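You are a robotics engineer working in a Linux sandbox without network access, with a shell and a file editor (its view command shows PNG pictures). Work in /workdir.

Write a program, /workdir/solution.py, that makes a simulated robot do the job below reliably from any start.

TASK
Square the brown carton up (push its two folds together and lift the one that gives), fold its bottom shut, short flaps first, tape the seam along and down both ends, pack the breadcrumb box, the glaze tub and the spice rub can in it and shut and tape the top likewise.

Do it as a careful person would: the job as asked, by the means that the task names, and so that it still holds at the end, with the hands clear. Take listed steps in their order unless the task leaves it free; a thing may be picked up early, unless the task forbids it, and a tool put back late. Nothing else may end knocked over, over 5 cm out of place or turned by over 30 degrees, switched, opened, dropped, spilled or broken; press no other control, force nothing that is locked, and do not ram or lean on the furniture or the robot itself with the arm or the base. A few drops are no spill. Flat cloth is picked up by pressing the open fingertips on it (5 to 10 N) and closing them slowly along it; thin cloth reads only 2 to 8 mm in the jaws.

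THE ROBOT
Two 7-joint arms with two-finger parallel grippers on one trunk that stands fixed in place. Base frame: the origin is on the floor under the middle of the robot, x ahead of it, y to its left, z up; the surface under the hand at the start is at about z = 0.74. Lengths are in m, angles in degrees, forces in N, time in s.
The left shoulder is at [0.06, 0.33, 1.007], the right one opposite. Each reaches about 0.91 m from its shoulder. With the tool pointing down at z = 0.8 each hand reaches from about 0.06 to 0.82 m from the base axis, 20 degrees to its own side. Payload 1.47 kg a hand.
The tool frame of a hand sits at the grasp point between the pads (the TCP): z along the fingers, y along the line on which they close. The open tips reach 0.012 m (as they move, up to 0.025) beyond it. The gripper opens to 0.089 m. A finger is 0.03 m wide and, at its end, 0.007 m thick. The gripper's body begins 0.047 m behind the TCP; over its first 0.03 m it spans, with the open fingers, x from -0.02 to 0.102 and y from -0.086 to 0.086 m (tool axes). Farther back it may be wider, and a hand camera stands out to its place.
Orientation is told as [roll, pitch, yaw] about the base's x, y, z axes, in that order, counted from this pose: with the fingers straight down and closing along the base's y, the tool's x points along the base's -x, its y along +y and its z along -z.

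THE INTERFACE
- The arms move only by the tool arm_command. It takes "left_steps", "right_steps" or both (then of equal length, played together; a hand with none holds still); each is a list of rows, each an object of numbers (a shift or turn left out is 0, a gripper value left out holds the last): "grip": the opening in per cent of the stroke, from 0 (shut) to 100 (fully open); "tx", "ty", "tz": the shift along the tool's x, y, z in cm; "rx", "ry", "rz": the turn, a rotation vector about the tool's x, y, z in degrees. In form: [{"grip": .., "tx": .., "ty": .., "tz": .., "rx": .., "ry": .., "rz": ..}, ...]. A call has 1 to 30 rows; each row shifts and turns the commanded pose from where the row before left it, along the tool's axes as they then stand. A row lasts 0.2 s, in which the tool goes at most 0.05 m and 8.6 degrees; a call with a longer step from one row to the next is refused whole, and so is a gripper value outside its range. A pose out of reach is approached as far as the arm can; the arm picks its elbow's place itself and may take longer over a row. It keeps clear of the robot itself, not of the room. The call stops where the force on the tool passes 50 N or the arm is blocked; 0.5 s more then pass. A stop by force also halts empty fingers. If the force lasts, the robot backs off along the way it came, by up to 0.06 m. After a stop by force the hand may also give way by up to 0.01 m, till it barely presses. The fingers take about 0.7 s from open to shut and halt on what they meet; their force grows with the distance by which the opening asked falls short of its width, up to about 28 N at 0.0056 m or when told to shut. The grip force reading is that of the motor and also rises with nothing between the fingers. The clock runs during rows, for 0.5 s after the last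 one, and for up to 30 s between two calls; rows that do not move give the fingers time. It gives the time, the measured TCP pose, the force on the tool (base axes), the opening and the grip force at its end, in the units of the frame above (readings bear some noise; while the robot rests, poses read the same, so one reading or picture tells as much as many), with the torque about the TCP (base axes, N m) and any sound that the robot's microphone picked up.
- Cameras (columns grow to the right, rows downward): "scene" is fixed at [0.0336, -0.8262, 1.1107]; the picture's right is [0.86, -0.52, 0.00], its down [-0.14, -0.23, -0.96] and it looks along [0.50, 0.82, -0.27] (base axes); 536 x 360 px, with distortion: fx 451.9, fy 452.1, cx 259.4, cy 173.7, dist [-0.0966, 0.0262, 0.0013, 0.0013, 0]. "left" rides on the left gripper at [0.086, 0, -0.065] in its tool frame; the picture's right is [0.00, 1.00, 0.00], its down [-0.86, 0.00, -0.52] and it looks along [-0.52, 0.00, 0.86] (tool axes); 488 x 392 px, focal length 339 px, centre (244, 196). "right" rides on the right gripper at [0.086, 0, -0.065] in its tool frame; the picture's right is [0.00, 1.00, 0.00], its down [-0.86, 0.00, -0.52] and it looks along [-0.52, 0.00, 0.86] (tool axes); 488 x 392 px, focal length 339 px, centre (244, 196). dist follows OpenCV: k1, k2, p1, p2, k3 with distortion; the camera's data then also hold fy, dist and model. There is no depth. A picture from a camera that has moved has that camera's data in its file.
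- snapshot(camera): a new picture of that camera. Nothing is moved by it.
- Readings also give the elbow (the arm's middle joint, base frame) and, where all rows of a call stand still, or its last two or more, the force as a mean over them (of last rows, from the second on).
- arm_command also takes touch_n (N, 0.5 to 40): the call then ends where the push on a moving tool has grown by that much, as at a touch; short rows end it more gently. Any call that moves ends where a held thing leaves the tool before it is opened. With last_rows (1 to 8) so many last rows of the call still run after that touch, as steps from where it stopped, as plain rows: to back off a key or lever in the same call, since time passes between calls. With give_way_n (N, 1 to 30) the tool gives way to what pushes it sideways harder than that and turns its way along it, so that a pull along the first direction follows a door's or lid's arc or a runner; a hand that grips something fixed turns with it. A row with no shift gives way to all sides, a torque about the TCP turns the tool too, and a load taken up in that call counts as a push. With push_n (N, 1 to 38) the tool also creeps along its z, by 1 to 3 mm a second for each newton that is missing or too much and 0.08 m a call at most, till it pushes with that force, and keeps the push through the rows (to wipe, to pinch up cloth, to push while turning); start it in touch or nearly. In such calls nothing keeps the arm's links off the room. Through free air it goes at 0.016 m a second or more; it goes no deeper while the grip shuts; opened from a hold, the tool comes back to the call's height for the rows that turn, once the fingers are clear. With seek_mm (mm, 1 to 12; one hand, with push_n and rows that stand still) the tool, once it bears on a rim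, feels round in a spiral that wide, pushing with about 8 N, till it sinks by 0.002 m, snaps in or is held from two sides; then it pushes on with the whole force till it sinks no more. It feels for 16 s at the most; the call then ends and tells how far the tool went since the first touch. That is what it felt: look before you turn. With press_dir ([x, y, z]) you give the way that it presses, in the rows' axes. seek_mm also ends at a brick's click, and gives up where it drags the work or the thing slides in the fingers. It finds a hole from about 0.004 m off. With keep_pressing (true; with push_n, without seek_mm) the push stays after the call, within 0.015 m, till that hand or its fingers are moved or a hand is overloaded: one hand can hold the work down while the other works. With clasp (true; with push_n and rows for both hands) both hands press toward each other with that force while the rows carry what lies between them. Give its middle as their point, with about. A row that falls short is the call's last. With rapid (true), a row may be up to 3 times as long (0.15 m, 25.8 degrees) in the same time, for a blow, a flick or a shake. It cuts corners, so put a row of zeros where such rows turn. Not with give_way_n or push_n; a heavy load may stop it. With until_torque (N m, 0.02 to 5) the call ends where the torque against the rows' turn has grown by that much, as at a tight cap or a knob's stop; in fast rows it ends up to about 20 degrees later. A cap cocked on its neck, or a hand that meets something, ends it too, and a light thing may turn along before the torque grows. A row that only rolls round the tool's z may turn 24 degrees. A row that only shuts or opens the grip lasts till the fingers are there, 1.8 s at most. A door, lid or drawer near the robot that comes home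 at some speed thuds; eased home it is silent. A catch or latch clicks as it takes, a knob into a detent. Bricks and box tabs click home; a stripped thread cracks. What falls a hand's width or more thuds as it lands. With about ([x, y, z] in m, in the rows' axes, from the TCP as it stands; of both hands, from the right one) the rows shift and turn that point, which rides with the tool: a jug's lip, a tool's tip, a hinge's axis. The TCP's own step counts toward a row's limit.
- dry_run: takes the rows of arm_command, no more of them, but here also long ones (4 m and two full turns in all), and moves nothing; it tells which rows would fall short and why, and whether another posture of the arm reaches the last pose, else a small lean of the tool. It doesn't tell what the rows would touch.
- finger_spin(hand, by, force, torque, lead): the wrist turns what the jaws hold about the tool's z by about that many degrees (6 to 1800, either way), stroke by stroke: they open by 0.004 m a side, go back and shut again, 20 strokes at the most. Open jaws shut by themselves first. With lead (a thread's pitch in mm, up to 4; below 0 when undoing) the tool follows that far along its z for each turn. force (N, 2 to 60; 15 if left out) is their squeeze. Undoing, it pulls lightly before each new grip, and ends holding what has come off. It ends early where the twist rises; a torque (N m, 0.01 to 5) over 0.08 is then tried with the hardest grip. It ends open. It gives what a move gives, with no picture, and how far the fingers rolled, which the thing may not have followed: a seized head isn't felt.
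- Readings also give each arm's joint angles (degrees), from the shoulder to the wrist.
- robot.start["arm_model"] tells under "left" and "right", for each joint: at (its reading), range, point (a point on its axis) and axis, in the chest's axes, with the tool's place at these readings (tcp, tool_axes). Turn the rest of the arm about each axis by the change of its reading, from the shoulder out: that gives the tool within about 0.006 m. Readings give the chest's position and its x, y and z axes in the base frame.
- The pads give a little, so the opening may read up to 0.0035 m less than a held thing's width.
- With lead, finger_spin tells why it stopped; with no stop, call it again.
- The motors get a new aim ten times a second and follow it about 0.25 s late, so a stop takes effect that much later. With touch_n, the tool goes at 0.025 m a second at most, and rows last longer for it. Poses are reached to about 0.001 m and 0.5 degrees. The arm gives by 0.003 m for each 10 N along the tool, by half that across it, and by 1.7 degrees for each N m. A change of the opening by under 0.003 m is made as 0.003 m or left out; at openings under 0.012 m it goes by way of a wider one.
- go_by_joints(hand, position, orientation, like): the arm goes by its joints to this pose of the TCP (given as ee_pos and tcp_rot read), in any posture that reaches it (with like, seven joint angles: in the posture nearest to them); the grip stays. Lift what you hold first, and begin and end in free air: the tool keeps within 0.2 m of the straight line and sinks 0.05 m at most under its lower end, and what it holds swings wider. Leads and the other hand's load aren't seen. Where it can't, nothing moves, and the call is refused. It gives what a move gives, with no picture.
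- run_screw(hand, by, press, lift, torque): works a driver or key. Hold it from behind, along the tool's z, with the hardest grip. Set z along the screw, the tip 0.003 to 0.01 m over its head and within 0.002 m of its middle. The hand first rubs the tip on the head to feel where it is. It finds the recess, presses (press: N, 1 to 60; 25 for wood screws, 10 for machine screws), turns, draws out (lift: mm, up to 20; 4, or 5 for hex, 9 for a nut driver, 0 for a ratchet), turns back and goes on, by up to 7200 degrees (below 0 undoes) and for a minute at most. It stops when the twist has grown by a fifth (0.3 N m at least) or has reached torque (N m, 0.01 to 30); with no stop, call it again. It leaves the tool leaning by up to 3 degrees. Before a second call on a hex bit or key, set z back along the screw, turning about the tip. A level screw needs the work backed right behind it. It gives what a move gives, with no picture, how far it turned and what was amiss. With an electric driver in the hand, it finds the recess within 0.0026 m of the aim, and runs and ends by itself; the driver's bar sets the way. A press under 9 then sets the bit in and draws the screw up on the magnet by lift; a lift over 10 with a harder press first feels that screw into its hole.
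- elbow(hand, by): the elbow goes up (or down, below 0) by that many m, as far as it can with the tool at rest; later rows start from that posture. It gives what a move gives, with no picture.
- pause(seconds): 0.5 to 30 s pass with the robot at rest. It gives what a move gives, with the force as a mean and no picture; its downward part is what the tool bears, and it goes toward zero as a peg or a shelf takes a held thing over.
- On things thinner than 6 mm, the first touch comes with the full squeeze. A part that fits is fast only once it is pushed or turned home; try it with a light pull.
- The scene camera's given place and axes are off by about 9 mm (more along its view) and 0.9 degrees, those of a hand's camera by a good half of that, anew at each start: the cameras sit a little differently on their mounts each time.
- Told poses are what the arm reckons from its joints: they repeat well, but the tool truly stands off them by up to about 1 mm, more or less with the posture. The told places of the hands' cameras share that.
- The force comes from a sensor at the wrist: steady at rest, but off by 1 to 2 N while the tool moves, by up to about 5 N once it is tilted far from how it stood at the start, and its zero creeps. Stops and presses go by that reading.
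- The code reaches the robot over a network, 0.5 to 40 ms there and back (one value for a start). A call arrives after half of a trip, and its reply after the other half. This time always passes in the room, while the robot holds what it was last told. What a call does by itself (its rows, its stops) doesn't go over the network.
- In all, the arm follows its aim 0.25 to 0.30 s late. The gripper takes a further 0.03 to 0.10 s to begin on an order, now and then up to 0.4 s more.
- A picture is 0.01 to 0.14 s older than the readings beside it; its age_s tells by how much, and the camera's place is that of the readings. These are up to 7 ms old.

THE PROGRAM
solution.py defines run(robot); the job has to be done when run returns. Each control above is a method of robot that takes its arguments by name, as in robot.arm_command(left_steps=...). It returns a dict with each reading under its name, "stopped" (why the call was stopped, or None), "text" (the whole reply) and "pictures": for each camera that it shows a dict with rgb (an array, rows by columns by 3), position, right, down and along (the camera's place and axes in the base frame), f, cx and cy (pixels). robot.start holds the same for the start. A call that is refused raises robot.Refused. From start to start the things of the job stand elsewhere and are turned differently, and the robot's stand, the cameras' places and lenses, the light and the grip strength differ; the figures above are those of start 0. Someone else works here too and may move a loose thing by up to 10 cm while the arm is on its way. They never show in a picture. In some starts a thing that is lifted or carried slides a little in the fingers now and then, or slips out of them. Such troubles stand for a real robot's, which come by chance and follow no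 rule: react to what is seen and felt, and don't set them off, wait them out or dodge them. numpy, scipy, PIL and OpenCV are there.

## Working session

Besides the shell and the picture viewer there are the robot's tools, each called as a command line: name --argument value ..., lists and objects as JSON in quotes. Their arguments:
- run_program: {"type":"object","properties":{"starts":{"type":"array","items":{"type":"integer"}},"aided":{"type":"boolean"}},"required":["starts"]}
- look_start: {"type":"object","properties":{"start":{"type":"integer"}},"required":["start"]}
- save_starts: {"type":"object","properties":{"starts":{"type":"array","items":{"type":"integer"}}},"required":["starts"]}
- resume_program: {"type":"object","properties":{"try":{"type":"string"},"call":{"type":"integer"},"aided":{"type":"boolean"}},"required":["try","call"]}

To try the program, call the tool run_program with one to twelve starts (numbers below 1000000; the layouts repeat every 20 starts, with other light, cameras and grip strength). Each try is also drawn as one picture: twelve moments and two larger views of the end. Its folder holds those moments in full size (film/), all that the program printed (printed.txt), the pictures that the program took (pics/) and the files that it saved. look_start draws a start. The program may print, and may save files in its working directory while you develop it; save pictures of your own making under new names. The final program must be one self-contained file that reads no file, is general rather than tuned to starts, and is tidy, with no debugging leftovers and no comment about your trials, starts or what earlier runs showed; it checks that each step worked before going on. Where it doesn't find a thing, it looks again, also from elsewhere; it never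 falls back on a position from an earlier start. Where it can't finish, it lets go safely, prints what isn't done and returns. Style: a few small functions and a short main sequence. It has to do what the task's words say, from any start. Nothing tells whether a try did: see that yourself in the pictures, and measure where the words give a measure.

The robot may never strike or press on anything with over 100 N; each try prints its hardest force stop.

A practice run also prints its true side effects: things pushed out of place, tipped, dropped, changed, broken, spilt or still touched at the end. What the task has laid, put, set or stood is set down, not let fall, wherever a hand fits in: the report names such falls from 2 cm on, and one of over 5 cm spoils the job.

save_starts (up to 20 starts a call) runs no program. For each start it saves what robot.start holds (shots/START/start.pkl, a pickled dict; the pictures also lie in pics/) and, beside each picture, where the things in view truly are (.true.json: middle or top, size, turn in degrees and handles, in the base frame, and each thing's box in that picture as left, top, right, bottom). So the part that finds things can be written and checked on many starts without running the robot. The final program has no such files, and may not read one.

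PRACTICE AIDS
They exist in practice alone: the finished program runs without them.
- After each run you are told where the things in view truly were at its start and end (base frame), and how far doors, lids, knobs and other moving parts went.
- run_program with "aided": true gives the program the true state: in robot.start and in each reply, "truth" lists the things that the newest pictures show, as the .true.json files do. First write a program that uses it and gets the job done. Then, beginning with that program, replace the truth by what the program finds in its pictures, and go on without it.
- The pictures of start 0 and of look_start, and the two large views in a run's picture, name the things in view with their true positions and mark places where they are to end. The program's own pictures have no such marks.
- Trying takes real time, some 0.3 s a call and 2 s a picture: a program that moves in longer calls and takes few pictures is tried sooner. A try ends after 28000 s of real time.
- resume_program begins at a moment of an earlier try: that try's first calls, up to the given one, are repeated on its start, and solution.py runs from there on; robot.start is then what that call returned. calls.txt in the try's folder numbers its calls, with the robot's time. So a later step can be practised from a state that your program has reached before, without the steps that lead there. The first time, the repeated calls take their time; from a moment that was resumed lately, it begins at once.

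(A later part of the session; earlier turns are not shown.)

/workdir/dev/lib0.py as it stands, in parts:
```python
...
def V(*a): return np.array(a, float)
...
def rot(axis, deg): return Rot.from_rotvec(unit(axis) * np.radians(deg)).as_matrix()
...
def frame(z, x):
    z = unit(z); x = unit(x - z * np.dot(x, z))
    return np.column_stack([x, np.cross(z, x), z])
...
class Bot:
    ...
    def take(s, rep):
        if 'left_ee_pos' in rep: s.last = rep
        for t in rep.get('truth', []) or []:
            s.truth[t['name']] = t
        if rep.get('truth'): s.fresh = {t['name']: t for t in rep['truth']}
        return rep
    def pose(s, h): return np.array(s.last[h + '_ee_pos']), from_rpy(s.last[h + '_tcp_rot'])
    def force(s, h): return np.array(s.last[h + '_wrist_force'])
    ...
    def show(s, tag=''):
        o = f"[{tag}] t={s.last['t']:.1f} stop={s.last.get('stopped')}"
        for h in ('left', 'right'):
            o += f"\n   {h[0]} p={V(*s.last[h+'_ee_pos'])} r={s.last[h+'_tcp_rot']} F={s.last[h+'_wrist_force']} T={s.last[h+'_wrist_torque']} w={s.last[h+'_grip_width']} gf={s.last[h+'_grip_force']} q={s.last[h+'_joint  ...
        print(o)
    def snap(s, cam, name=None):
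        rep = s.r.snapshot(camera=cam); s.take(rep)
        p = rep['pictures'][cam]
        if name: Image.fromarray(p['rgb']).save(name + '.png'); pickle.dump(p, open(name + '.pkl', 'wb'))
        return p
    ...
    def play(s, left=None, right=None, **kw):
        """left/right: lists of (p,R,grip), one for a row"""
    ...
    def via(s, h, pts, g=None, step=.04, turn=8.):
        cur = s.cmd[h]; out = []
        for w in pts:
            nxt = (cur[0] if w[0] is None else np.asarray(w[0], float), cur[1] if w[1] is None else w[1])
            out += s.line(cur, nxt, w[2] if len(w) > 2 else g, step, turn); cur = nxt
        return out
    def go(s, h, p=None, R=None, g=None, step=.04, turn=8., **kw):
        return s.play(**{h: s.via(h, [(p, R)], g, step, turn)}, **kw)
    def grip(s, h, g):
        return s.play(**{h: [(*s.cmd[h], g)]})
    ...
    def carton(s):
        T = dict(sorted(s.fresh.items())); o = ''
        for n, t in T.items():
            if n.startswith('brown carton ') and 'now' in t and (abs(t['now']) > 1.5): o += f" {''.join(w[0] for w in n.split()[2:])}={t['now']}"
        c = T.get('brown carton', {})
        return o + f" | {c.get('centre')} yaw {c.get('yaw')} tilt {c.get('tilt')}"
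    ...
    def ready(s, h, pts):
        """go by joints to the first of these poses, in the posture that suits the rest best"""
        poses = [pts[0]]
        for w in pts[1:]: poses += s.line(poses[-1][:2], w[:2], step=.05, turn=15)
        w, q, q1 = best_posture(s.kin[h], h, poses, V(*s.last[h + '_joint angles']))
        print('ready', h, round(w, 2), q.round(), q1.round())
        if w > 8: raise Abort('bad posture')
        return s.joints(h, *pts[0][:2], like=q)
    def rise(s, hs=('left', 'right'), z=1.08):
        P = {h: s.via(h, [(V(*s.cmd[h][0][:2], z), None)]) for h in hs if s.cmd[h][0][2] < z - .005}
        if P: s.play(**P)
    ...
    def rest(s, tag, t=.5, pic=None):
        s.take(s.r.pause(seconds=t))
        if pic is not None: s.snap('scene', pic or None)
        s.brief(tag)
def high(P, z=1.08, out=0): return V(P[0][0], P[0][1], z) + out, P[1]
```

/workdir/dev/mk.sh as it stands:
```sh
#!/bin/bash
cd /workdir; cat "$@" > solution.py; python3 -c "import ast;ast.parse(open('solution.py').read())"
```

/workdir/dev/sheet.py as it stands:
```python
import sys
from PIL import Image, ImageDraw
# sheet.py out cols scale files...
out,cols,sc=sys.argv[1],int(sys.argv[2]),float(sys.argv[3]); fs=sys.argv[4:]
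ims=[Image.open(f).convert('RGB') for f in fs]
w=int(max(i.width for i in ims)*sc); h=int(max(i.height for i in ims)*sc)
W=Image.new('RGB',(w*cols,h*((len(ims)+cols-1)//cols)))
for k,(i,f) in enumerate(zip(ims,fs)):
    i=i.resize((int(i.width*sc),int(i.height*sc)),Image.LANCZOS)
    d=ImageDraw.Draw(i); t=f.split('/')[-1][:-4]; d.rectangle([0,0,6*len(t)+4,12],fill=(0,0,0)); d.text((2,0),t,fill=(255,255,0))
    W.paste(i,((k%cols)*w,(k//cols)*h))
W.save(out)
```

View /workdir/runs/017_start5/film.png

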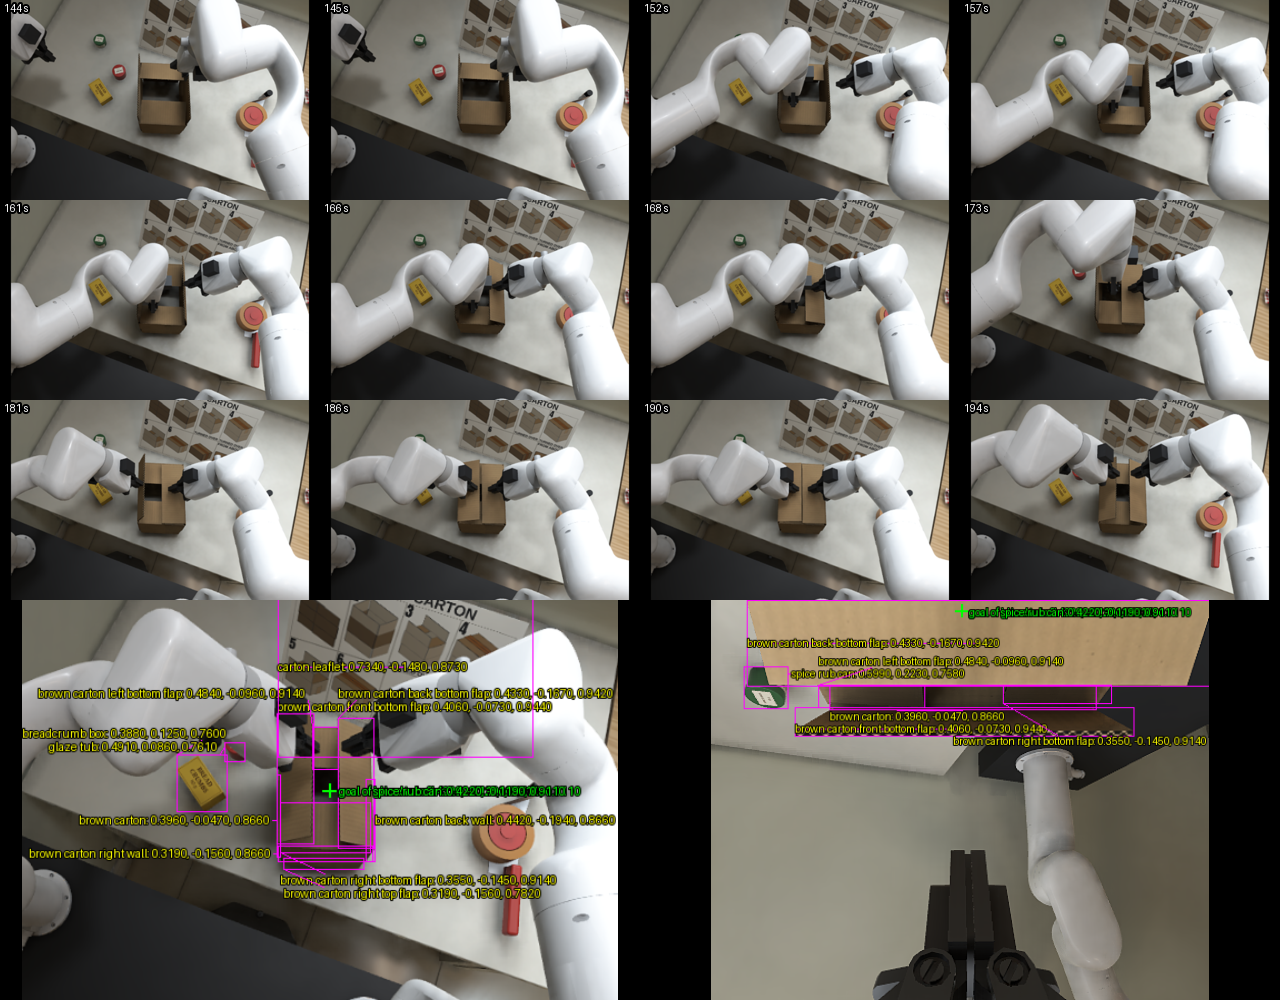

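```bash
cd /workdir; cat > dev/gun.py <<'EOF'
ROLLER = V(.177, .034, 0)     # in the tool frame, camera on the nose side
def gun_pose(roller, sdir, beta):
    a = np.radians(beta); R = frame(np.cross(sdir, Z), -sdir * np.cos(a) - Z * np.sin(a))
    return roller - R @ ROLLER, R
def where(b, z=.917):
    b.snap('scene'); c = V(*b.truth['brown carton inside']['top']); c[2] = z
    u = rot(Z, b.truth['brown carton']['yaw']) @ X
    return c, u, np.cross(Z, u)
EOF
cat > dev/e12.py <<'EOF'
def main(b):
    c, s, a = where(b, .92)
    G = b.truth['red tape gun']; gc = V(*G['centre']); u = rot(Z, G['yaw']) @ X; v = np.cross(Z, u)
    R = frame(-Z, u); g = gc - u * .036 - v * .017
    b.go('left', V(.35, .1, 1.12))
    W = [(-.14,-.055,105),(-.12,0,100),(-.1,.012,90),(-.05,.012,70),(.03,.012,55),(.12,.012,50),(.12,-.055,45),(.12,-.055,70)]
    poses = [gun_pose(c + s * x + Z * z, s, be) for x, z, be in W]
    b.ready('right', [high((g, R)), (g, R)])
    b.go('right', g + Z * .06, g=45); b.go('right', g, step=.01); b.grip('right', 0); b.go('right', g + Z * .1, step=.02); b.rise(['right'])
    b.ready('right', [gun_pose(c - s * .15 + Z * .07 + a * .12, s, 100), gun_pose(c - s * .15 + Z * .07, s, 100)] + poses); b.rest('gun up', pic='gunup'); b.show()
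    RL = frame(-Z * np.cos(.45) - s * np.sin(.45), s)
    hp = c + s * .075 - RL[:, 2] * .02 + Z * .006
    b.ready('left', [high((hp, RL)), (hp, RL)])
    b.go('left', hp + Z * .06, g=50); b.go('left', hp + Z * .012, step=.01); b.rest('roof', pic='')
    b.go('left', hp - Z * .01, step=.004, touch_n=8); b.rest('held', pic='held'); b.show(); b.snap('left', 'l0')
    b.go('right', *gun_pose(c - s * .15 + Z * .07, s, 100)); b.go('right', *poses[0], step=.02); b.rest('before wall', pic='wall'); b.snap('left', 'l1')
    print(b.truth['red tape gun'])
EOF
dev/mk.sh dev/lib0.py dev/kin.py dev/gun.py dev/e12.py
```

```text
(no output)
```

resume_program --try "runs/017_start5" --call 139 --aided true

```text
start 5: the program crashed; ended at 194 s after 1 calls; force stops 0; side effects: none; picture: runs/018_start5/film.png
truly, at the start (base frame, m): brown carton middle [0.43, -0.073, 0.742], turned -90.0 degrees; breadcrumb box middle [0.388, 0.125, 0.76], turned -124.0 degrees; brown carton inside top [0.385, -0.073, 0.818], turned -90.0 degrees; glaze tub middle [0.491, 0.086, 0.761], turned 125.0 degrees; spice rub can middle [0.599, 0.223, 0.758], turned -80.0 degrees; carton leaflet middle [0.734, -0.148, 0.873], turned -90.0 degrees; brown carton back top flap middle [0.519, -0.223, 0.751], turned to 0.0 degrees (shut 90.0, open 0.0); brown carton back wall middle [0.43, -0.223, 0.751], turned to 178.0 degrees (shut 90.0, open 0.0); brown carton front top flap middle [0.519, -0.073, 0.742], turned to 0.0 degrees (shut 90.0, open 0.0); brown carton left top flap middle [0.515, -0.043, 0.748], turned to 0.0 degrees (shut 90.0, open 0.0); red tape gun middle [0.459, -0.484, 0.769], turned 10.0 degrees; brown carton back bottom flap middle [0.341, -0.223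, 0.751], turned to 0.0 degrees (shut 90.0, open 0.0); brown carton left wall middle [0.43, -0.043, 0.748], turned to 2.0 degrees (shut 90.0, open 0.0); brown carton front bottom flap middle [0.341, -0.073, 0.742], turned to 0.0 degrees (shut 90.0, open 0.0); brown carton left bottom flap middle [0.345, -0.043, 0.748], turned to 0.0 degrees (shut 90.0, open 0.0)
truly, at the end (base frame, m): brown carton middle [0.396, -0.047, 0.866], turned -160.0 degrees; breadcrumb box middle [0.388, 0.125, 0.76], turned -124.0 degrees; brown carton inside top [0.422, -0.119, 0.911], turned -160.0 degrees; glaze tub middle [0.491, 0.086, 0.761], turned 125.0 degrees; spice rub can middle [0.599, 0.223, 0.758], turned -80.0 degrees; brown carton front bottom flap middle [0.406, -0.073, 0.944], turned to 45.6 degrees (shut 90.0, open 0.0); brown carton back bottom flap middle [0.433, -0.167, 0.942], turned to 49.1 degrees (shut 90.0, open 0.0); brown carton left bottom flap middle [0.484, -0.096, 0.914], turned to 88.6 degrees (shut 90.0, open 0.0); brown carton right bottom flap middle [0.355, -0.145, 0.914], turned to 88.6 degrees (shut 90.0, open 0.0); brown carton back wall middle [0.442, -0.194, 0.866], turned to 92.5 degrees (shut 90.0, open 0.0); brown carton left wall middle [0.52, -0.085, 0.866], turned to 87.5 degrees (shut 90.0, open 0.0); brown carton right wall middle [0.319, -0.156, 0.866], turned to 87.5 degrees (shut 90.0, open 0.0); brown carton front top flap middle [0.396, -0.047, 0.778], turned to 0.5 degrees (shut 90.0, open 0.0); brown carton left top flap middle [0.52, -0.085, 0.782], turned to -0.0 degrees (shut 90.0, open 0.0); brown carton right top flap middle [0.319, -0.156, 0.782], turned to -0.0 degrees (shut 90.0, open 0.0); carton leaflet middle [0.734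, -0.148, 0.873], turned -90.0 degrees
truly, parts that move: brown carton back top flap turns from 90 (shut) to 0 (open) degrees: 0 at the start, -0.9 to 2.7 on the way, 1.8 at the end; brown carton back wall turns from 90 (shut) to 0 (open) degrees: 178 at the start, 92.5 to 178 on the way, 92.5 at the end; brown carton front top flap turns from 90 (shut) to 0 (open) degrees: 0 at the start, -0.3 to 5.6 on the way, 0.5 at the end; brown carton left top flap turns from 90 (shut) to 0 (open) degrees: 0 at the start, 0 to 0 on the way, -0 at the end; brown carton back bottom flap turns from 90 (shut) to 0 (open) degrees: 0 at the start, -0.3 to 86.7 on the way, 49.1 at the end; brown carton left wall turns from 90 (shut) to 0 (open) degrees: 2 at the start, 2 to 87.5 on the way, 87.5 at the end; brown carton front bottom flap turns from 90 (shut) to 0 (open) degrees: 0 at the start, 0 to 86.2 on the way, 45.6 at the end; brown carton left bottom flap turns from 90 (shut) to 0 (open) degrees: 0 at the start, 0 to 117.2 on the way, 88.6 at the end
Traceback (most recent call last):
  File "solution.py", line 25, in run
    try: main(Bot(robot))
         ~~~~^^^^^^^^^^^^
  File "solution.py", line 200, in main
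    G = b.truth['red tape gun']; gc = V(*G['centre']); u = rot(Z, G['yaw']) @ X; v = np.cross(Z, u)
        ~~~~~~~^^^^^^^^^^^^^^^^
KeyError: 'red tape gun'
```

```bash
cd /workdir; sed -i "s/G = b.truth\['red tape gun'\]/G = dict(centre=[.459, -.484, .769], yaw=10)/; s/print(b.truth\['red tape gun'\])/print(b.truth.get('red tape gun'))/" dev/e12.py; dev/mk.sh dev/lib0.py dev/kin.py dev/gun.py dev/e12.py
```

```text
(no output)
```

resume_program --try "runs/017_start5" --call 139 --aided true

```text
start 5: the program crashed; ended at 207 s after 9 calls; force stops 0; side effects: kit gun is still touched; picture: runs/019_start5/film.png
truly, at the start (base frame, m): brown carton middle [0.43, -0.073, 0.742], turned -90.0 degrees; breadcrumb box middle [0.388, 0.125, 0.76], turned -124.0 degrees; brown carton inside top [0.385, -0.073, 0.818], turned -90.0 degrees; glaze tub middle [0.491, 0.086, 0.761], turned 125.0 degrees; spice rub can middle [0.599, 0.223, 0.758], turned -80.0 degrees; carton leaflet middle [0.734, -0.148, 0.873], turned -90.0 degrees; brown carton back top flap middle [0.519, -0.223, 0.751], turned to 0.0 degrees (shut 90.0, open 0.0); brown carton back wall middle [0.43, -0.223, 0.751], turned to 178.0 degrees (shut 90.0, open 0.0); brown carton front top flap middle [0.519, -0.073, 0.742], turned to 0.0 degrees (shut 90.0, open 0.0); brown carton left top flap middle [0.515, -0.043, 0.748], turned to 0.0 degrees (shut 90.0, open 0.0); red tape gun middle [0.459, -0.484, 0.769], turned 10.0 degrees; brown carton back bottom flap middle [0.341, -0.223, 0.751], turned to 0.0 degrees (shut 90.0, open 0.0); brown carton left wall middle [0.43, -0.043, 0.748], turned to 2.0 degrees (shut 90.0, open 0.0); brown carton front bottom flap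 middle [0.341, -0.073, 0.742], turned to 0.0 degrees (shut 90.0, open 0.0); brown carton left bottom flap middle [0.345, -0.043, 0.748], turned to 0.0 degrees (shut 90.0, open 0.0)
truly, at the end (base frame, m): brown carton middle [0.396, -0.047, 0.866], turned -160.0 degrees; breadcrumb box middle [0.388, 0.125, 0.76], turned -124.0 degrees; brown carton inside top [0.422, -0.119, 0.911], turned -160.0 degrees; glaze tub middle [0.491, 0.086, 0.761], turned 125.0 degrees; spice rub can middle [0.599, 0.223, 0.758], turned -80.0 degrees; red tape gun middle [0.458, -0.482, 1.08], turned 10.0 degrees; brown carton front bottom flap middle [0.406, -0.073, 0.944], turned to 45.6 degrees (shut 90.0, open 0.0); brown carton left bottom flap middle [0.484, -0.096, 0.914], turned to 88.6 degrees (shut 90.0, open 0.0); brown carton right bottom flap middle [0.355, -0.145, 0.914], turned to 88.6 degrees (shut 90.0, open 0.0); brown carton back bottom flap middle [0.433, -0.167, 0.942], turned to 49.1 degrees (shut 90.0, open 0.0); brown carton left wall middle [0.52, -0.085, 0.866], turned to 87.5 degrees (shut 90.0, open 0.0); brown carton right wall middle [0.319, -0.156, 0.866], turned to 87.5 degrees (shut 90.0, open 0.0); brown carton back wall middle [0.442, -0.194, 0.866], turned to 92.5 degrees (shut 90.0, open 0.0); brown carton right top flap middle [0.319, -0.156, 0.782], turned to -0.0 degrees (shut 90.0, open 0.0)
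truly, parts that move: brown carton back top flap turns from 90 (shut) to 0 (open) degrees: 0 at the start, 0 to 0 on the way, 0 at the end; brown carton back wall turns from 90 (shut) to 0 (open) degrees: 178 at the start, 92.5 to 178 on the way, 92.5 at the end; brown carton front top flap turns from 90 (shut) to 0 (open) degrees: 0 at the start, 0 to 0 on the way, 0 at the end; brown carton left top flap turns from 90 (shut) to 0 (open) degrees: 0 at the start, 0 to 0 on the way, 0 at the end; brown carton back bottom flap turns from 90 (shut) to 0 (open) degrees: 0 at the start, 0 to 49.1 on the way, 49.1 at the end; brown carton left wall turns from 90 (shut) to 0 (open) degrees: 2 at the start, 2 to 87.5 on the way, 87.5 at the end; brown carton front bottom flap turns from 90 (shut) to 0 (open) degrees: 0 at the start, 0 to 45.6 on the way, 45.6 at the end; brown carton left bottom flap turns from 90 (shut) to 0 (open) degrees: 0 at the start, 0 to 88.6 on the way, 88.6 at the end
ready right 0.24 [-118.   45.  121.  110.  -38.   95.   -2.] [-105.   51.   79.  136.  -67.   56.   10.]
ready right 0.93 [-14.  58.  18.  38.  73. 113.  95.] [-29. -12.  10. 149.  61. 116.  15.]
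Traceback (most recent call last):
  File "solution.py", line 25, in run
    try: main(Bot(robot))
         ~~~~^^^^^^^^^^^^
  File "solution.py", line 207, in main
    b.ready('right', [gun_pose(c - s * .15 + Z * .07 + a * .12, s, 100), gun_pose(c - s * .15 + Z * .07, s, 100)] + poses); b.rest('gun up', pic='gunup'); b.show()
    ~~~~~~~^^^^^^^^^^^^^^^^^^^^^^^^^^^^^^^^^^^^^^^^^^^^^^^^^^^^^^^^^^^^^^^^^^^^^^^^^^^^^^^^^^^^^^^^^^^^^^^^^^^^^^^^^^^^^^^
  File "solution.py", line 122, in ready
    return s.joints(h, *pts[0][:2], like=q)
           ~~~~~~~~^^^^^^^^^^^^^^^^^^^^^^^^
  File "solution.py", line 98, in joints
    rep = s.take(s.r.go_by_joints(hand=h, position=[float(v) for v in p], orientation=[float(v) for v in to_rpy(R)], **kw))
                 ~~~~~~~~~~~~~~~~^^^^^^^^^^^^^^^^^^^^^^^^^^^^^^^^^^^^^^^^^^^^^^^^^^^^^^^^^^^^^^^^^^^^^^^^^^^^^^^^^^^^^^^^^
Refused: it found no way there; nothing moved
```

```bash
cd /workdir; python3 - <<'EOF'
s=open('dev/e12.py').read()
s=s.replace("b.ready('right', [high((g, R)), (g, R)])","mid = [gun_pose(c - s * .08 + Z * .05 + a * .2, s, 80), gun_pose(c - s * .15 + Z * .05, s, 100)]\n    b.ready('right', [high((g, R)), (g, R), high((g, R), 1.)] + mid + poses)")
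s=s.replace("b.rise(['right'])","b.rise(['right'], 1.)")
s=s.replace("b.ready('right', [gun_pose(c - s * .15 + Z * .07 + a * .12, s, 100), gun_pose(c - s * .15 + Z * .07, s, 100)] + poses); ","b.go('right', *mid[0]); ")
s=s.replace("b.go('right', *gun_pose(c - s * .15 + Z * .07, s, 100));","b.go('right', *mid[1]);")
open('dev/e12.py','w').write(s)
EOF
dev/mk.sh dev/lib0.py dev/kin.py dev/gun.py dev/e12.py
```

```text
(no output)
```

resume_program --try "runs/017_start5" --call 139 --aided true

```text
start 5: the program ran to its end; ended at 228 s after 25 calls; force stops 0; side effects: kit carton back bottom is still touched; kit carton front bottom is still touched; kit gun is still touched; picture: runs/020_start5/film.png
truly, at the start (base frame, m): brown carton middle [0.43, -0.073, 0.742], turned -90.0 degrees; breadcrumb box middle [0.388, 0.125, 0.76], turned -124.0 degrees; brown carton inside top [0.385, -0.073, 0.818], turned -90.0 degrees; glaze tub middle [0.491, 0.086, 0.761], turned 125.0 degrees; spice rub can middle [0.599, 0.223, 0.758], turned -80.0 degrees; carton leaflet middle [0.734, -0.148, 0.873], turned -90.0 degrees; brown carton back top flap middle [0.519, -0.223, 0.751], turned to 0.0 degrees (shut 90.0, open 0.0); brown carton back wall middle [0.43, -0.223, 0.751], turned to 178.0 degrees (shut 90.0, open 0.0); brown carton front top flap middle [0.519, -0.073, 0.742], turned to 0.0 degrees (shut 90.0, open 0.0); brown carton left top flap middle [0.515, -0.043, 0.748], turned to 0.0 degrees (shut 90.0, open 0.0); red tape gun middle [0.459, -0.484, 0.769], turned 10.0 degrees; brown carton back bottom flap middle [0.341, -0.223, 0.751], turned to 0.0 degrees (shut 90.0, open 0.0); brown carton left wall middle [0.43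, -0.043, 0.748], turned to 2.0 degrees (shut 90.0, open 0.0); brown carton front bottom flap middle [0.341, -0.073, 0.742], turned to 0.0 degrees (shut 90.0, open 0.0); brown carton left bottom flap middle [0.345, -0.043, 0.748], turned to 0.0 degrees (shut 90.0, open 0.0)
truly, at the end (base frame, m): brown carton middle [0.396, -0.046, 0.866], turned -160.0 degrees; breadcrumb box middle [0.388, 0.125, 0.76], turned -124.0 degrees; brown carton inside top [0.422, -0.118, 0.911], turned -160.0 degrees; glaze tub middle [0.491, 0.086, 0.761], turned 125.0 degrees; spice rub can middle [0.599, 0.223, 0.758], turned -80.0 degrees; brown carton right bottom flap middle [0.355, -0.144, 0.913], turned to 89.6 degrees (shut 90.0, open 0.0); red tape gun middle [0.632, -0.04, 0.987], turned -161.0 degrees; brown carton right wall middle [0.318, -0.156, 0.866], turned to 87.5 degrees (shut 90.0, open 0.0); brown carton back bottom flap middle [0.429, -0.157, 0.919], turned to 87.1 degrees (shut 90.0, open 0.0); brown carton front bottom flap middle [0.409, -0.082, 0.919], turned to 87.3 degrees (shut 90.0, open 0.0); brown carton back wall middle [0.442, -0.193, 0.866], turned to 92.5 degrees (shut 90.0, open 0.0); brown carton left bottom flap middle [0.483, -0.095, 0.913], turned to 89.6 degrees (shut 90.0, open 0.0); brown carton right top flap middle [0.318, -0.156, 0.781], turned to -0.0 degrees (shut 90.0, open 0.0); brown carton left wall middle [0.52, -0.084, 0.866], turned to 87.5 degrees (shut 90.0, open 0.0); carton leaflet middle [0.734, -0.148, 0.873], turned -90.0 degrees
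truly, parts that move: brown carton back top flap turns from 90 (shut) to 0 (open) degrees: 0 at the start, 0 to 0 on the way, 0 at the end; brown carton back wall turns from 90 (shut) to 0 (open) degrees: 178 at the start, 92.5 to 178 on the way, 92.5 at the end; brown carton front top flap turns from 90 (shut) to 0 (open) degrees: 0 at the start, 0 to 0 on the way, 0 at the end; brown carton left top flap turns from 90 (shut) to 0 (open) degrees: 0 at the start, 0 to 0 on the way, 0 at the end; brown carton back bottom flap turns from 90 (shut) to 0 (open) degrees: 0 at the start, 0 to 87.3 on the way, 87.1 at the end; brown carton left wall turns from 90 (shut) to 0 (open) degrees: 2 at the start, 2 to 87.5 on the way, 87.5 at the end; brown carton front bottom flap turns from 90 (shut) to 0 (open) degrees: 0 at the start, 0 to 87.8 on the way, 87.3 at the end; brown carton left bottom flap turns from 90 (shut) to 0 (open) degrees: 0 at the start, 0 to 89.6 on the way, 89.6 at the end
ready right 0.45 [-26. -14.   0. 113.   0.  81. -36.] [-22. -12.   3. 149.  60. 115.  15.]
[gun up] t=212.1 FL=[0.4, 0.5, -0.5] FR=[1.4, 1.2, -2.1] bbf=49.1 bw=92.5 fbf=45.6 lbf=88.6 lw=87.5 rbf=88.6 rw=87.5 | [0.396, -0.047, 0.866] yaw -160.0 tilt 90
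[] t=212.1 stop=None
   l p=[0.3506 0.0998 1.1191] r=[0.1, -30.2, -69.9] F=[0.4, 0.5, -0.5] T=[-0.09, 0.0, -0.02] w=0.0 gf=23.1 q=[-8.9, -44.4, 22.9, 133.4, 43.2, 75.3, 113.7]
   r p=[ 0.568  -0.2772  1.1496] r=[-89.6, -80.0, -159.9] F=[1.4, 1.2, -2.1] T=[-0.33, 0.02, 0.25] w=0.022 gf=28.2 q=[-24.9, 36.7, 6.3, 71.4, 72.0, 126.9, 57.4]
ready left 0.47 [ 21.  25.  66.  83. -48.  93. -74.] [ 19.  30.  62. 100. -54.  78. -63.]
[roof] t=220.2 FL=[1.0, 0.2, 6.4] FR=[1.7, 1.5, -2.4] bbf=76.0 bw=92.5 fbf=76.9 lbf=89.4 lw=87.5 rbf=89.3 | [0.396, -0.046, 0.866] yaw -160.0 tilt 90
[held] t=223.2 FL=[1.4, -0.3, 6.5] FR=[1.7, 1.5, -2.5] bbf=87.2 bw=92.5 fbf=87.4 lbf=89.6 lw=87.5 rbf=89.6 | [0.396, -0.046, 0.866] yaw -160.0 tilt 90
[] t=223.2 stop=None
   l p=[ 0.3439 -0.1486  0.948 ] r=[-0.2, -25.9, 20.2] F=[1.4, -0.3, 6.5] T=[-0.05, 0.12, -0.01] w=0.0448 gf=0.2 q=[18.1, 30.7, 63.4, 99.3, -54.2, 78.8, -63.2]
   r p=[ 0.5678 -0.2772  1.1499] r=[-89.6, -80.0, -159.9] F=[1.7, 1.5, -2.5] T=[-0.28, 0.04, 0.31] w=0.022 gf=28.0 q=[-24.9, 36.6, 6.3, 71.4, 72.0, 126.9, 57.4]
[before wall] t=227.9 FL=[1.2, 0.1, 6.3] FR=[1.6, 1.5, -2.0] bbf=87.1 bw=92.5 fbf=87.3 lbf=89.6 lw=87.5 rbf=89.6 rw=87.5 | [0.396, -0.046, 0.866] yaw -160.0 tilt 90
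{'name': 'red tape gun', 'centre': [0.632, -0.04, 0.987], 'size': [0.307, 0.125, 0.058], 'yaw': -161.0, 'tilt': 90, 'foot_top_z': [0.823, 1.152], 'handles': [[0.639, -0.038, 1.082]]}
```

```bash
cd /workdir; tail -1 runs/020_start5/calls.txt; python3 dev/sheet.py tmp/s.png 2 1.2 runs/020_start5/{held,wall,l0,l1}.png
```

```text
164 228.0 s snapshot
```

View /workdir/tmp/s.png

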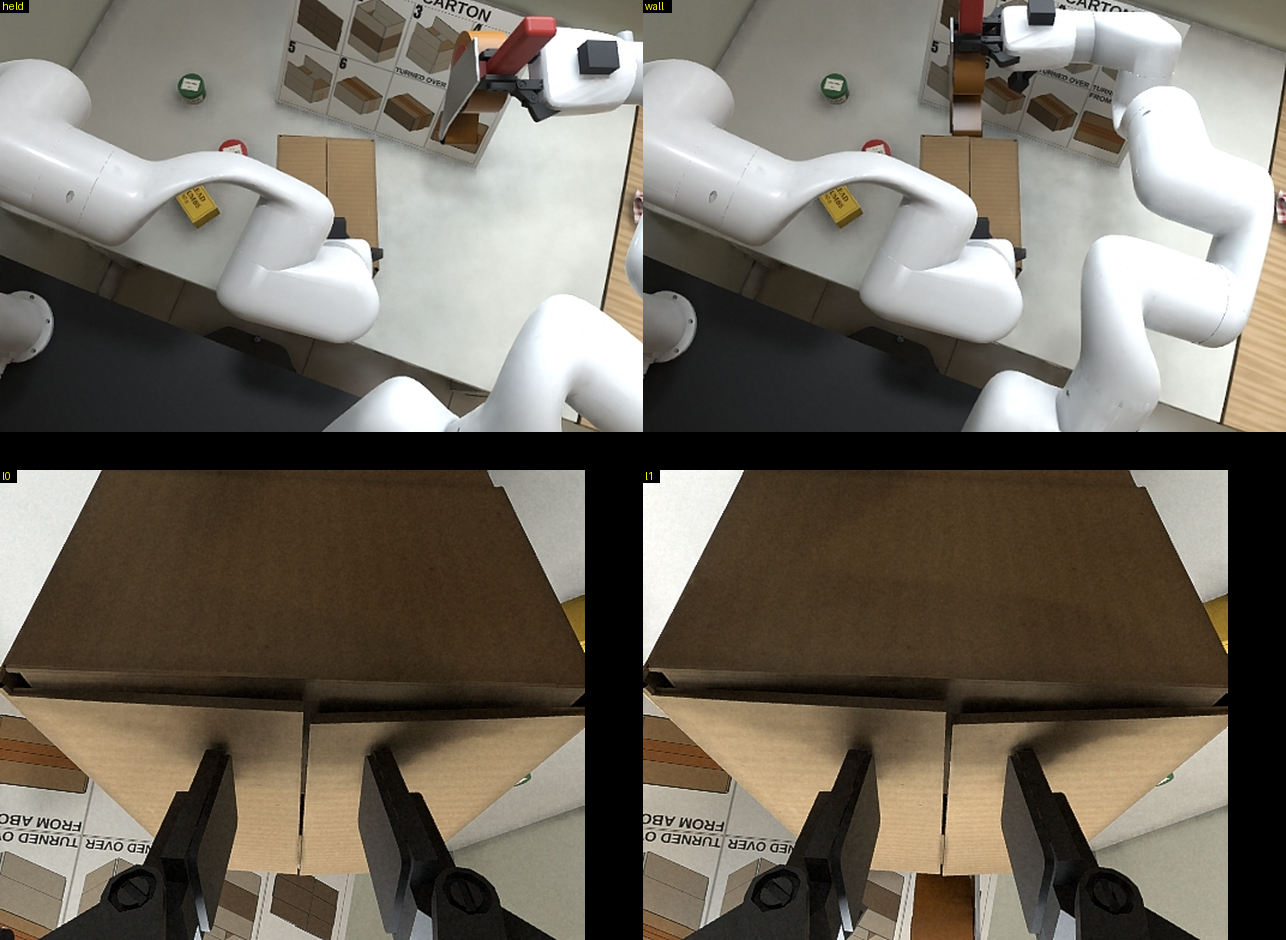

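```bash
cd /workdir
cat >> dev/gun.py <<'EOF'
class Taper:
    def __init__(s, b, c, d):
        s.b, s.c, s.d = b, c, d; b.take(b.r.pause(seconds=.5)); s.F0 = b.force('right'); s.L0 = b.force('left')
    def at(s):
        p, R = s.b.pose('right'); q = p + R @ ROLLER - s.c
        return q @ s.d, q[2]
    def rep(s, tag, pic=None):
        b = s.b; F = b.force('right') - s.F0; L = b.force('left'); x, z = s.at()
        if pic: b.snap('scene', pic)
        print(f"[{tag}] x={x:.4f} z={z:.4f} Fs={F @ s.d:.1f} Fz={F[2]:.1f} Ls={L @ s.d:.1f} Lz={L[2]:.1f} w={b.last['right_grip_width']}" + (b.carton() if pic else ''))
    def go(s, *W, step=.005, **kw):
        P = s.b.via('right', [gun_pose(s.c + s.d * x + Z * z, s.d, be) for x, z, be in W], step=step, turn=3)
        return s.b.play(right=P + ([] if kw else [P[-1]] * 3), **kw)
EOF
cat > dev/e13.py <<'EOF'
def main(b):
    c, s, a = where(b, .92)
    b.go('left', b.cmd['left'][0] - Z * .004, step=.002)
    T = Taper(b, c, s)
    T.go((-.11, -.055, 105), step=.003, touch_n=2); T.rep('touch', 'a0'); x, z = T.at()
    for d in (.002, .004, .006):
        T.go((x + d, z, 105)); T.rep('press')
    x += .006
    for z in (-.04, -.02, -.005):
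        T.go((x, z, 105)); T.rep('up', f'u{z}')
    T.go((x + .002, .003, 103), (x + .006, .008, 100), (x + .014, .010, 100), step=.003); T.rep('edge', 'edge')
    for x, be in ((-.09, 95), (-.06, 90), (-.03, 90)):
        T.go((x, .009, be)); T.rep('top', f't{x}')
    b.snap('left', 'l0')
    T.go((-.03, .03, 90)); T.rep('lift', 'lift'); b.snap('left', 'l1')
EOF
dev/mk.sh dev/lib0.py dev/kin.py dev/gun.py dev/e13.py
```

```text
(no output)
```

resume_program --try "runs/020_start5" --call 164 --aided true

```text
start 5: the program ran to its end; ended at 258 s after 26 calls; force stops 0; side effects: kit carton back bottom is still touched; kit carton front bottom is still touched; kit gun is still touched; picture: runs/021_start5/film.png
truly, at the start (base frame, m): brown carton middle [0.43, -0.073, 0.742], turned -90.0 degrees; breadcrumb box middle [0.388, 0.125, 0.76], turned -124.0 degrees; brown carton inside top [0.385, -0.073, 0.818], turned -90.0 degrees; glaze tub middle [0.491, 0.086, 0.761], turned 125.0 degrees; spice rub can middle [0.599, 0.223, 0.758], turned -80.0 degrees; carton leaflet middle [0.734, -0.148, 0.873], turned -90.0 degrees; brown carton back top flap middle [0.519, -0.223, 0.751], turned to 0.0 degrees (shut 90.0, open 0.0); brown carton back wall middle [0.43, -0.223, 0.751], turned to 178.0 degrees (shut 90.0, open 0.0); brown carton front top flap middle [0.519, -0.073, 0.742], turned to 0.0 degrees (shut 90.0, open 0.0); brown carton left top flap middle [0.515, -0.043, 0.748], turned to 0.0 degrees (shut 90.0, open 0.0); red tape gun middle [0.459, -0.484, 0.769], turned 10.0 degrees; brown carton back bottom flap middle [0.341, -0.223, 0.751], turned to 0.0 degrees (shut 90.0, open 0.0); brown carton left wall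 middle [0.43, -0.043, 0.748], turned to 2.0 degrees (shut 90.0, open 0.0); brown carton front bottom flap middle [0.341, -0.073, 0.742], turned to 0.0 degrees (shut 90.0, open 0.0); brown carton left bottom flap middle [0.345, -0.043, 0.748], turned to 0.0 degrees (shut 90.0, open 0.0)
truly, at the end (base frame, m): brown carton middle [0.389, -0.047, 0.866], turned -159.0 degrees; breadcrumb box middle [0.388, 0.125, 0.76], turned -124.0 degrees; brown carton inside top [0.417, -0.118, 0.911], turned -159.0 degrees; glaze tub middle [0.491, 0.086, 0.761], turned 125.0 degrees; spice rub can middle [0.599, 0.223, 0.758], turned -80.0 degrees; brown carton right bottom flap middle [0.351, -0.145, 0.913], turned to 89.8 degrees (shut 90.0, open 0.0); red tape gun middle [0.499, -0.089, 1.091], turned 170.0 degrees; brown carton right wall middle [0.314, -0.157, 0.866], turned to 88.0 degrees (shut 90.0, open 0.0); brown carton back bottom flap middle [0.426, -0.156, 0.917], turned to 90.1 degrees (shut 90.0, open 0.0); brown carton front bottom flap middle [0.403, -0.082, 0.917], turned to 90.0 degrees (shut 90.0, open 0.0); brown carton back wall middle [0.439, -0.192, 0.866], turned to 92.0 degrees (shut 90.0, open 0.0); brown carton left bottom flap middle [0.478, -0.094, 0.913], turned to 89.8 degrees (shut 90.0, open 0.0); brown carton right top flap middle [0.314, -0.157, 0.782], turned to -0.0 degrees (shut 90.0, open 0.0); brown carton left wall middle [0.514, -0.081, 0.866], turned to 88.0 degrees (shut 90.0, open 0.0); carton leaflet middle [0.734, -0.148, 0.873], turned -90.0 degrees
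truly, parts that move: brown carton back top flap turns from 90 (shut) to 0 (open) degrees: 0 at the start, 0 to 0 on the way, 0 at the end; brown carton back wall turns from 90 (shut) to 0 (open) degrees: 178 at the start, 91.9 to 178 on the way, 92 at the end; brown carton front top flap turns from 90 (shut) to 0 (open) degrees: 0 at the start, 0 to 0 on the way, 0 at the end; brown carton left top flap turns from 90 (shut) to 0 (open) degrees: 0 at the start, 0 to 0 on the way, 0 at the end; brown carton back bottom flap turns from 90 (shut) to 0 (open) degrees: 0 at the start, 0 to 90.1 on the way, 90.1 at the end; brown carton left wall turns from 90 (shut) to 0 (open) degrees: 2 at the start, 2 to 88.1 on the way, 88 at the end; brown carton front bottom flap turns from 90 (shut) to 0 (open) degrees: 0 at the start, 0 to 90 on the way, 90 at the end; brown carton left bottom flap turns from 90 (shut) to 0 (open) degrees: 0 at the start, 0 to 89.8 on the way, 89.8 at the end
[touch] x=-0.1168 z=-0.0546 Fs=-0.1 Fz=0.1 Ls=-1.6 Lz=5.6 w=0.022 bbf=87.0 bw=92.6 fbf=87.9 lbf=89.6 lw=87.4 rbf=89.6 rw=87.4 | [0.396, -0.046, 0.867] yaw -160.0 tilt 90
[press] x=-0.1161 z=-0.0546 Fs=-2.3 Fz=-0.2 Ls=-0.6 Lz=5.8 w=0.022
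[press] x=-0.1156 z=-0.0550 Fs=-2.7 Fz=-0.1 Ls=-0.2 Lz=5.8 w=0.022
[press] x=-0.1139 z=-0.0549 Fs=-3.5 Fz=-0.7 Ls=0.6 Lz=5.8 w=0.022
[up] x=-0.1136 z=-0.0411 Fs=-2.7 Fz=-0.9 Ls=1.0 Lz=5.8 w=0.022 bbf=86.5 bw=92.6 fbf=87.8 lbf=89.6 lw=87.4 rbf=89.6 rw=87.4 | [0.393, -0.047, 0.867] yaw -160.0 tilt 90
[up] x=-0.1132 z=-0.0214 Fs=-3.0 Fz=-1.1 Ls=1.3 Lz=5.8 w=0.022 bbf=86.5 bw=92.6 fbf=87.8 lbf=89.6 lw=87.4 rbf=89.6 rw=87.4 | [0.393, -0.047, 0.867] yaw -160.0 tilt 90
[up] x=-0.1132 z=-0.0058 Fs=-2.3 Fz=-0.8 Ls=0.9 Lz=5.8 w=0.022 bbf=86.5 bw=92.6 fbf=87.8 lbf=89.6 lw=87.4 rbf=89.6 rw=87.4 | [0.393, -0.047, 0.867] yaw -160.0 tilt 90
   NOTE ['heard: rip']
[edge] x=-0.0981 z=0.0121 Fs=-2.8 Fz=4.1 Ls=1.2 Lz=4.2 w=0.022 bbf=87.1 bw=91.9 fbf=89.1 lbf=89.7 lw=88.1 rbf=89.6 rw=88.1 | [0.389, -0.047, 0.866] yaw -159.0 tilt 90
[top] x=-0.0876 z=0.0111 Fs=-0.7 Fz=6.9 Ls=0.5 Lz=2.5 w=0.022 bbf=90.1 bw=91.9 fbf=90.0 lbf=89.8 lw=88.1 rbf=89.8 rw=88.1 | [0.389, -0.047, 0.866] yaw -159.0 tilt 90
   NOTE ['heard: rip, rip']
[top] x=-0.0585 z=0.0112 Fs=-0.4 Fz=6.4 Ls=0.5 Lz=2.5 w=0.022 bbf=90.1 bw=91.9 fbf=90.0 lbf=89.8 lw=88.1 rbf=89.8 rw=88.1 | [0.389, -0.047, 0.866] yaw -159.0 tilt 90
   NOTE ['heard: rip']
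[top] x=-0.0284 z=0.0109 Fs=-0.6 Fz=7.9 Ls=0.4 Lz=2.5 w=0.022 bbf=90.1 bw=92.0 fbf=90.0 lbf=89.8 lw=88.0 rbf=89.8 rw=88.0 | [0.389, -0.047, 0.866] yaw -159.0 tilt 90
[lift] x=-0.0299 z=0.0307 Fs=0.5 Fz=-0.8 Ls=0.5 Lz=2.5 w=0.022 bbf=90.1 bw=92.0 fbf=90.0 lbf=89.8 lw=88.0 rbf=89.8 rw=88.0 | [0.389, -0.047, 0.866] yaw -159.0 tilt 90
```

```bash
cd /workdir; tail -1 runs/021_start5/calls.txt; python3 - <<'EOF'
from PIL import Image
import os
d='runs/021_start5/'
fs=['a0','u-0.02','edge','t-0.06','t-0.03','lift']
W=Image.new('RGB',(1290,800))
for i,f in enumerate(fs):
    im=Image.open(d+f+'.png').crop((190,20,362,180)).resize((430,400),Image.LANCZOS); W.paste(im,(430*(i%3),400*(i//3)))
W2=Image.new('RGB',(1290,1190)); W2.paste(W,(0,0))
for i,f in enumerate(['l0','l1']): W2.paste(Image.open(d+f+'.png').crop((84,200,404,392)).resize((640,384),Image.LANCZOS),(645*i,803))
W2.save('tmp/s.png')
EOF
```

```text
190 257.7 s snapshot
```

View /workdir/tmp/s.png

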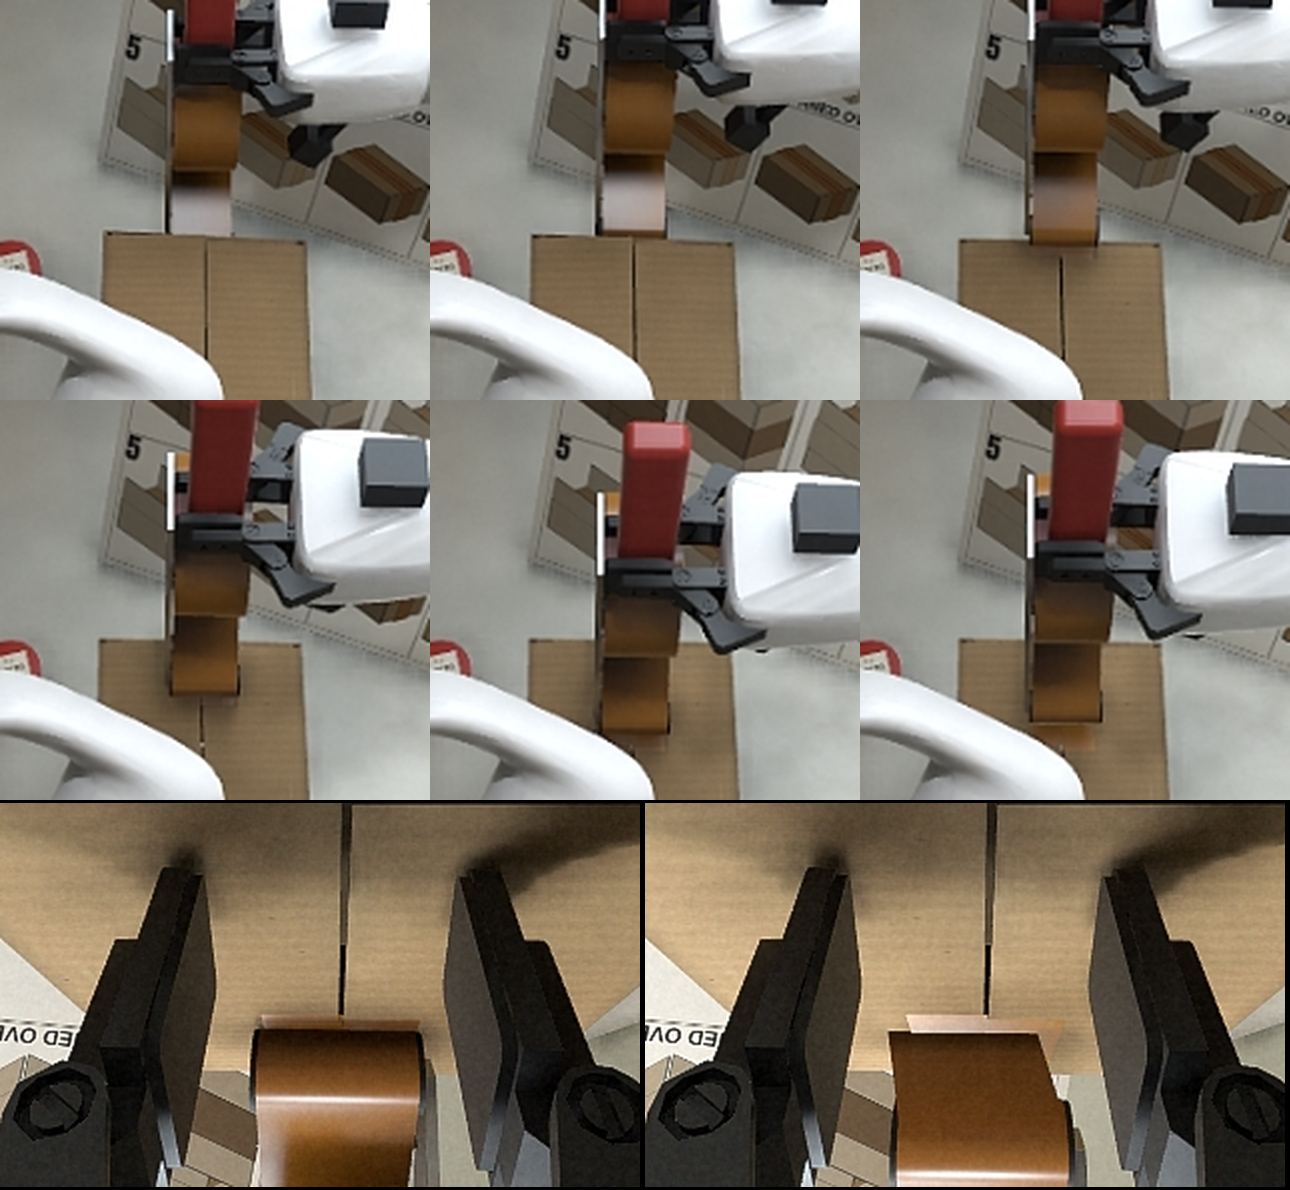

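```bash
cd /workdir
cat > dev/e14.py <<'EOF'
BL = lambda be: V(.011 * np.cos(np.radians(be)) - .024 * np.sin(np.radians(be)), .011 * np.sin(np.radians(be)) + .024 * np.cos(np.radians(be)))
def main(b):
    c, s, a = where(b, .92)
    T = Taper(b, c, s); T.F0 = V(1.6, 1.5, -2.1)
    T.go((-.035, .009, 90)); T.rep('down'); b.show()
    RL = frame(-Z * np.cos(.7) + a * np.sin(.7), -a)
    hp = c - a * .055 - s * .02 - RL @ V(.015, 0, .0244)
    b.go('left', b.cmd['left'][0] + Z * .05 + s * .02); b.rest('left up', pic='')
    b.go('left', b.cmd['left'][0] - a * .15 + Z * .05, g=0)
    b.ready('left', [(hp + Z * .08 - a * .1, RL), (hp, RL)])
    b.go('left', hp + Z * .015); b.go('left', hp - Z * .01, step=.004, touch_n=3); b.go('left', b.cmd['left'][0] - Z * .003, step=.002); b.rest('left holds', pic='h')
    for x, be in ((.0, 80), (.05, 65), (.10, 48)):
        T.go((x, .009, be)); T.rep('top', f't{x}')
    T.go((.109, .009, 47), (.115, .005, 46), (.118, -.001, 45), step=.003); T.rep('edge', 'edge')
    for z in (-.02, -.04, -.06):
        T.go((.117, z, 45)); T.rep('wall', f'w{z}')
    for be in (50, 55, 60, 65, 70, 75):
        T.go((.117 + max(0, -BL(be)[0] - .012), -.06, be)); T.rep(be)
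    T.rep('cut', 'cut')
    T.go((.15, -.06, 70)); T.rep('away', 'away')
    T.go((.19, -.03, 70)); T.rep('away', 'away2')
EOF
dev/mk.sh dev/lib0.py dev/kin.py dev/gun.py dev/e14.py
```

```text
(no output)
```

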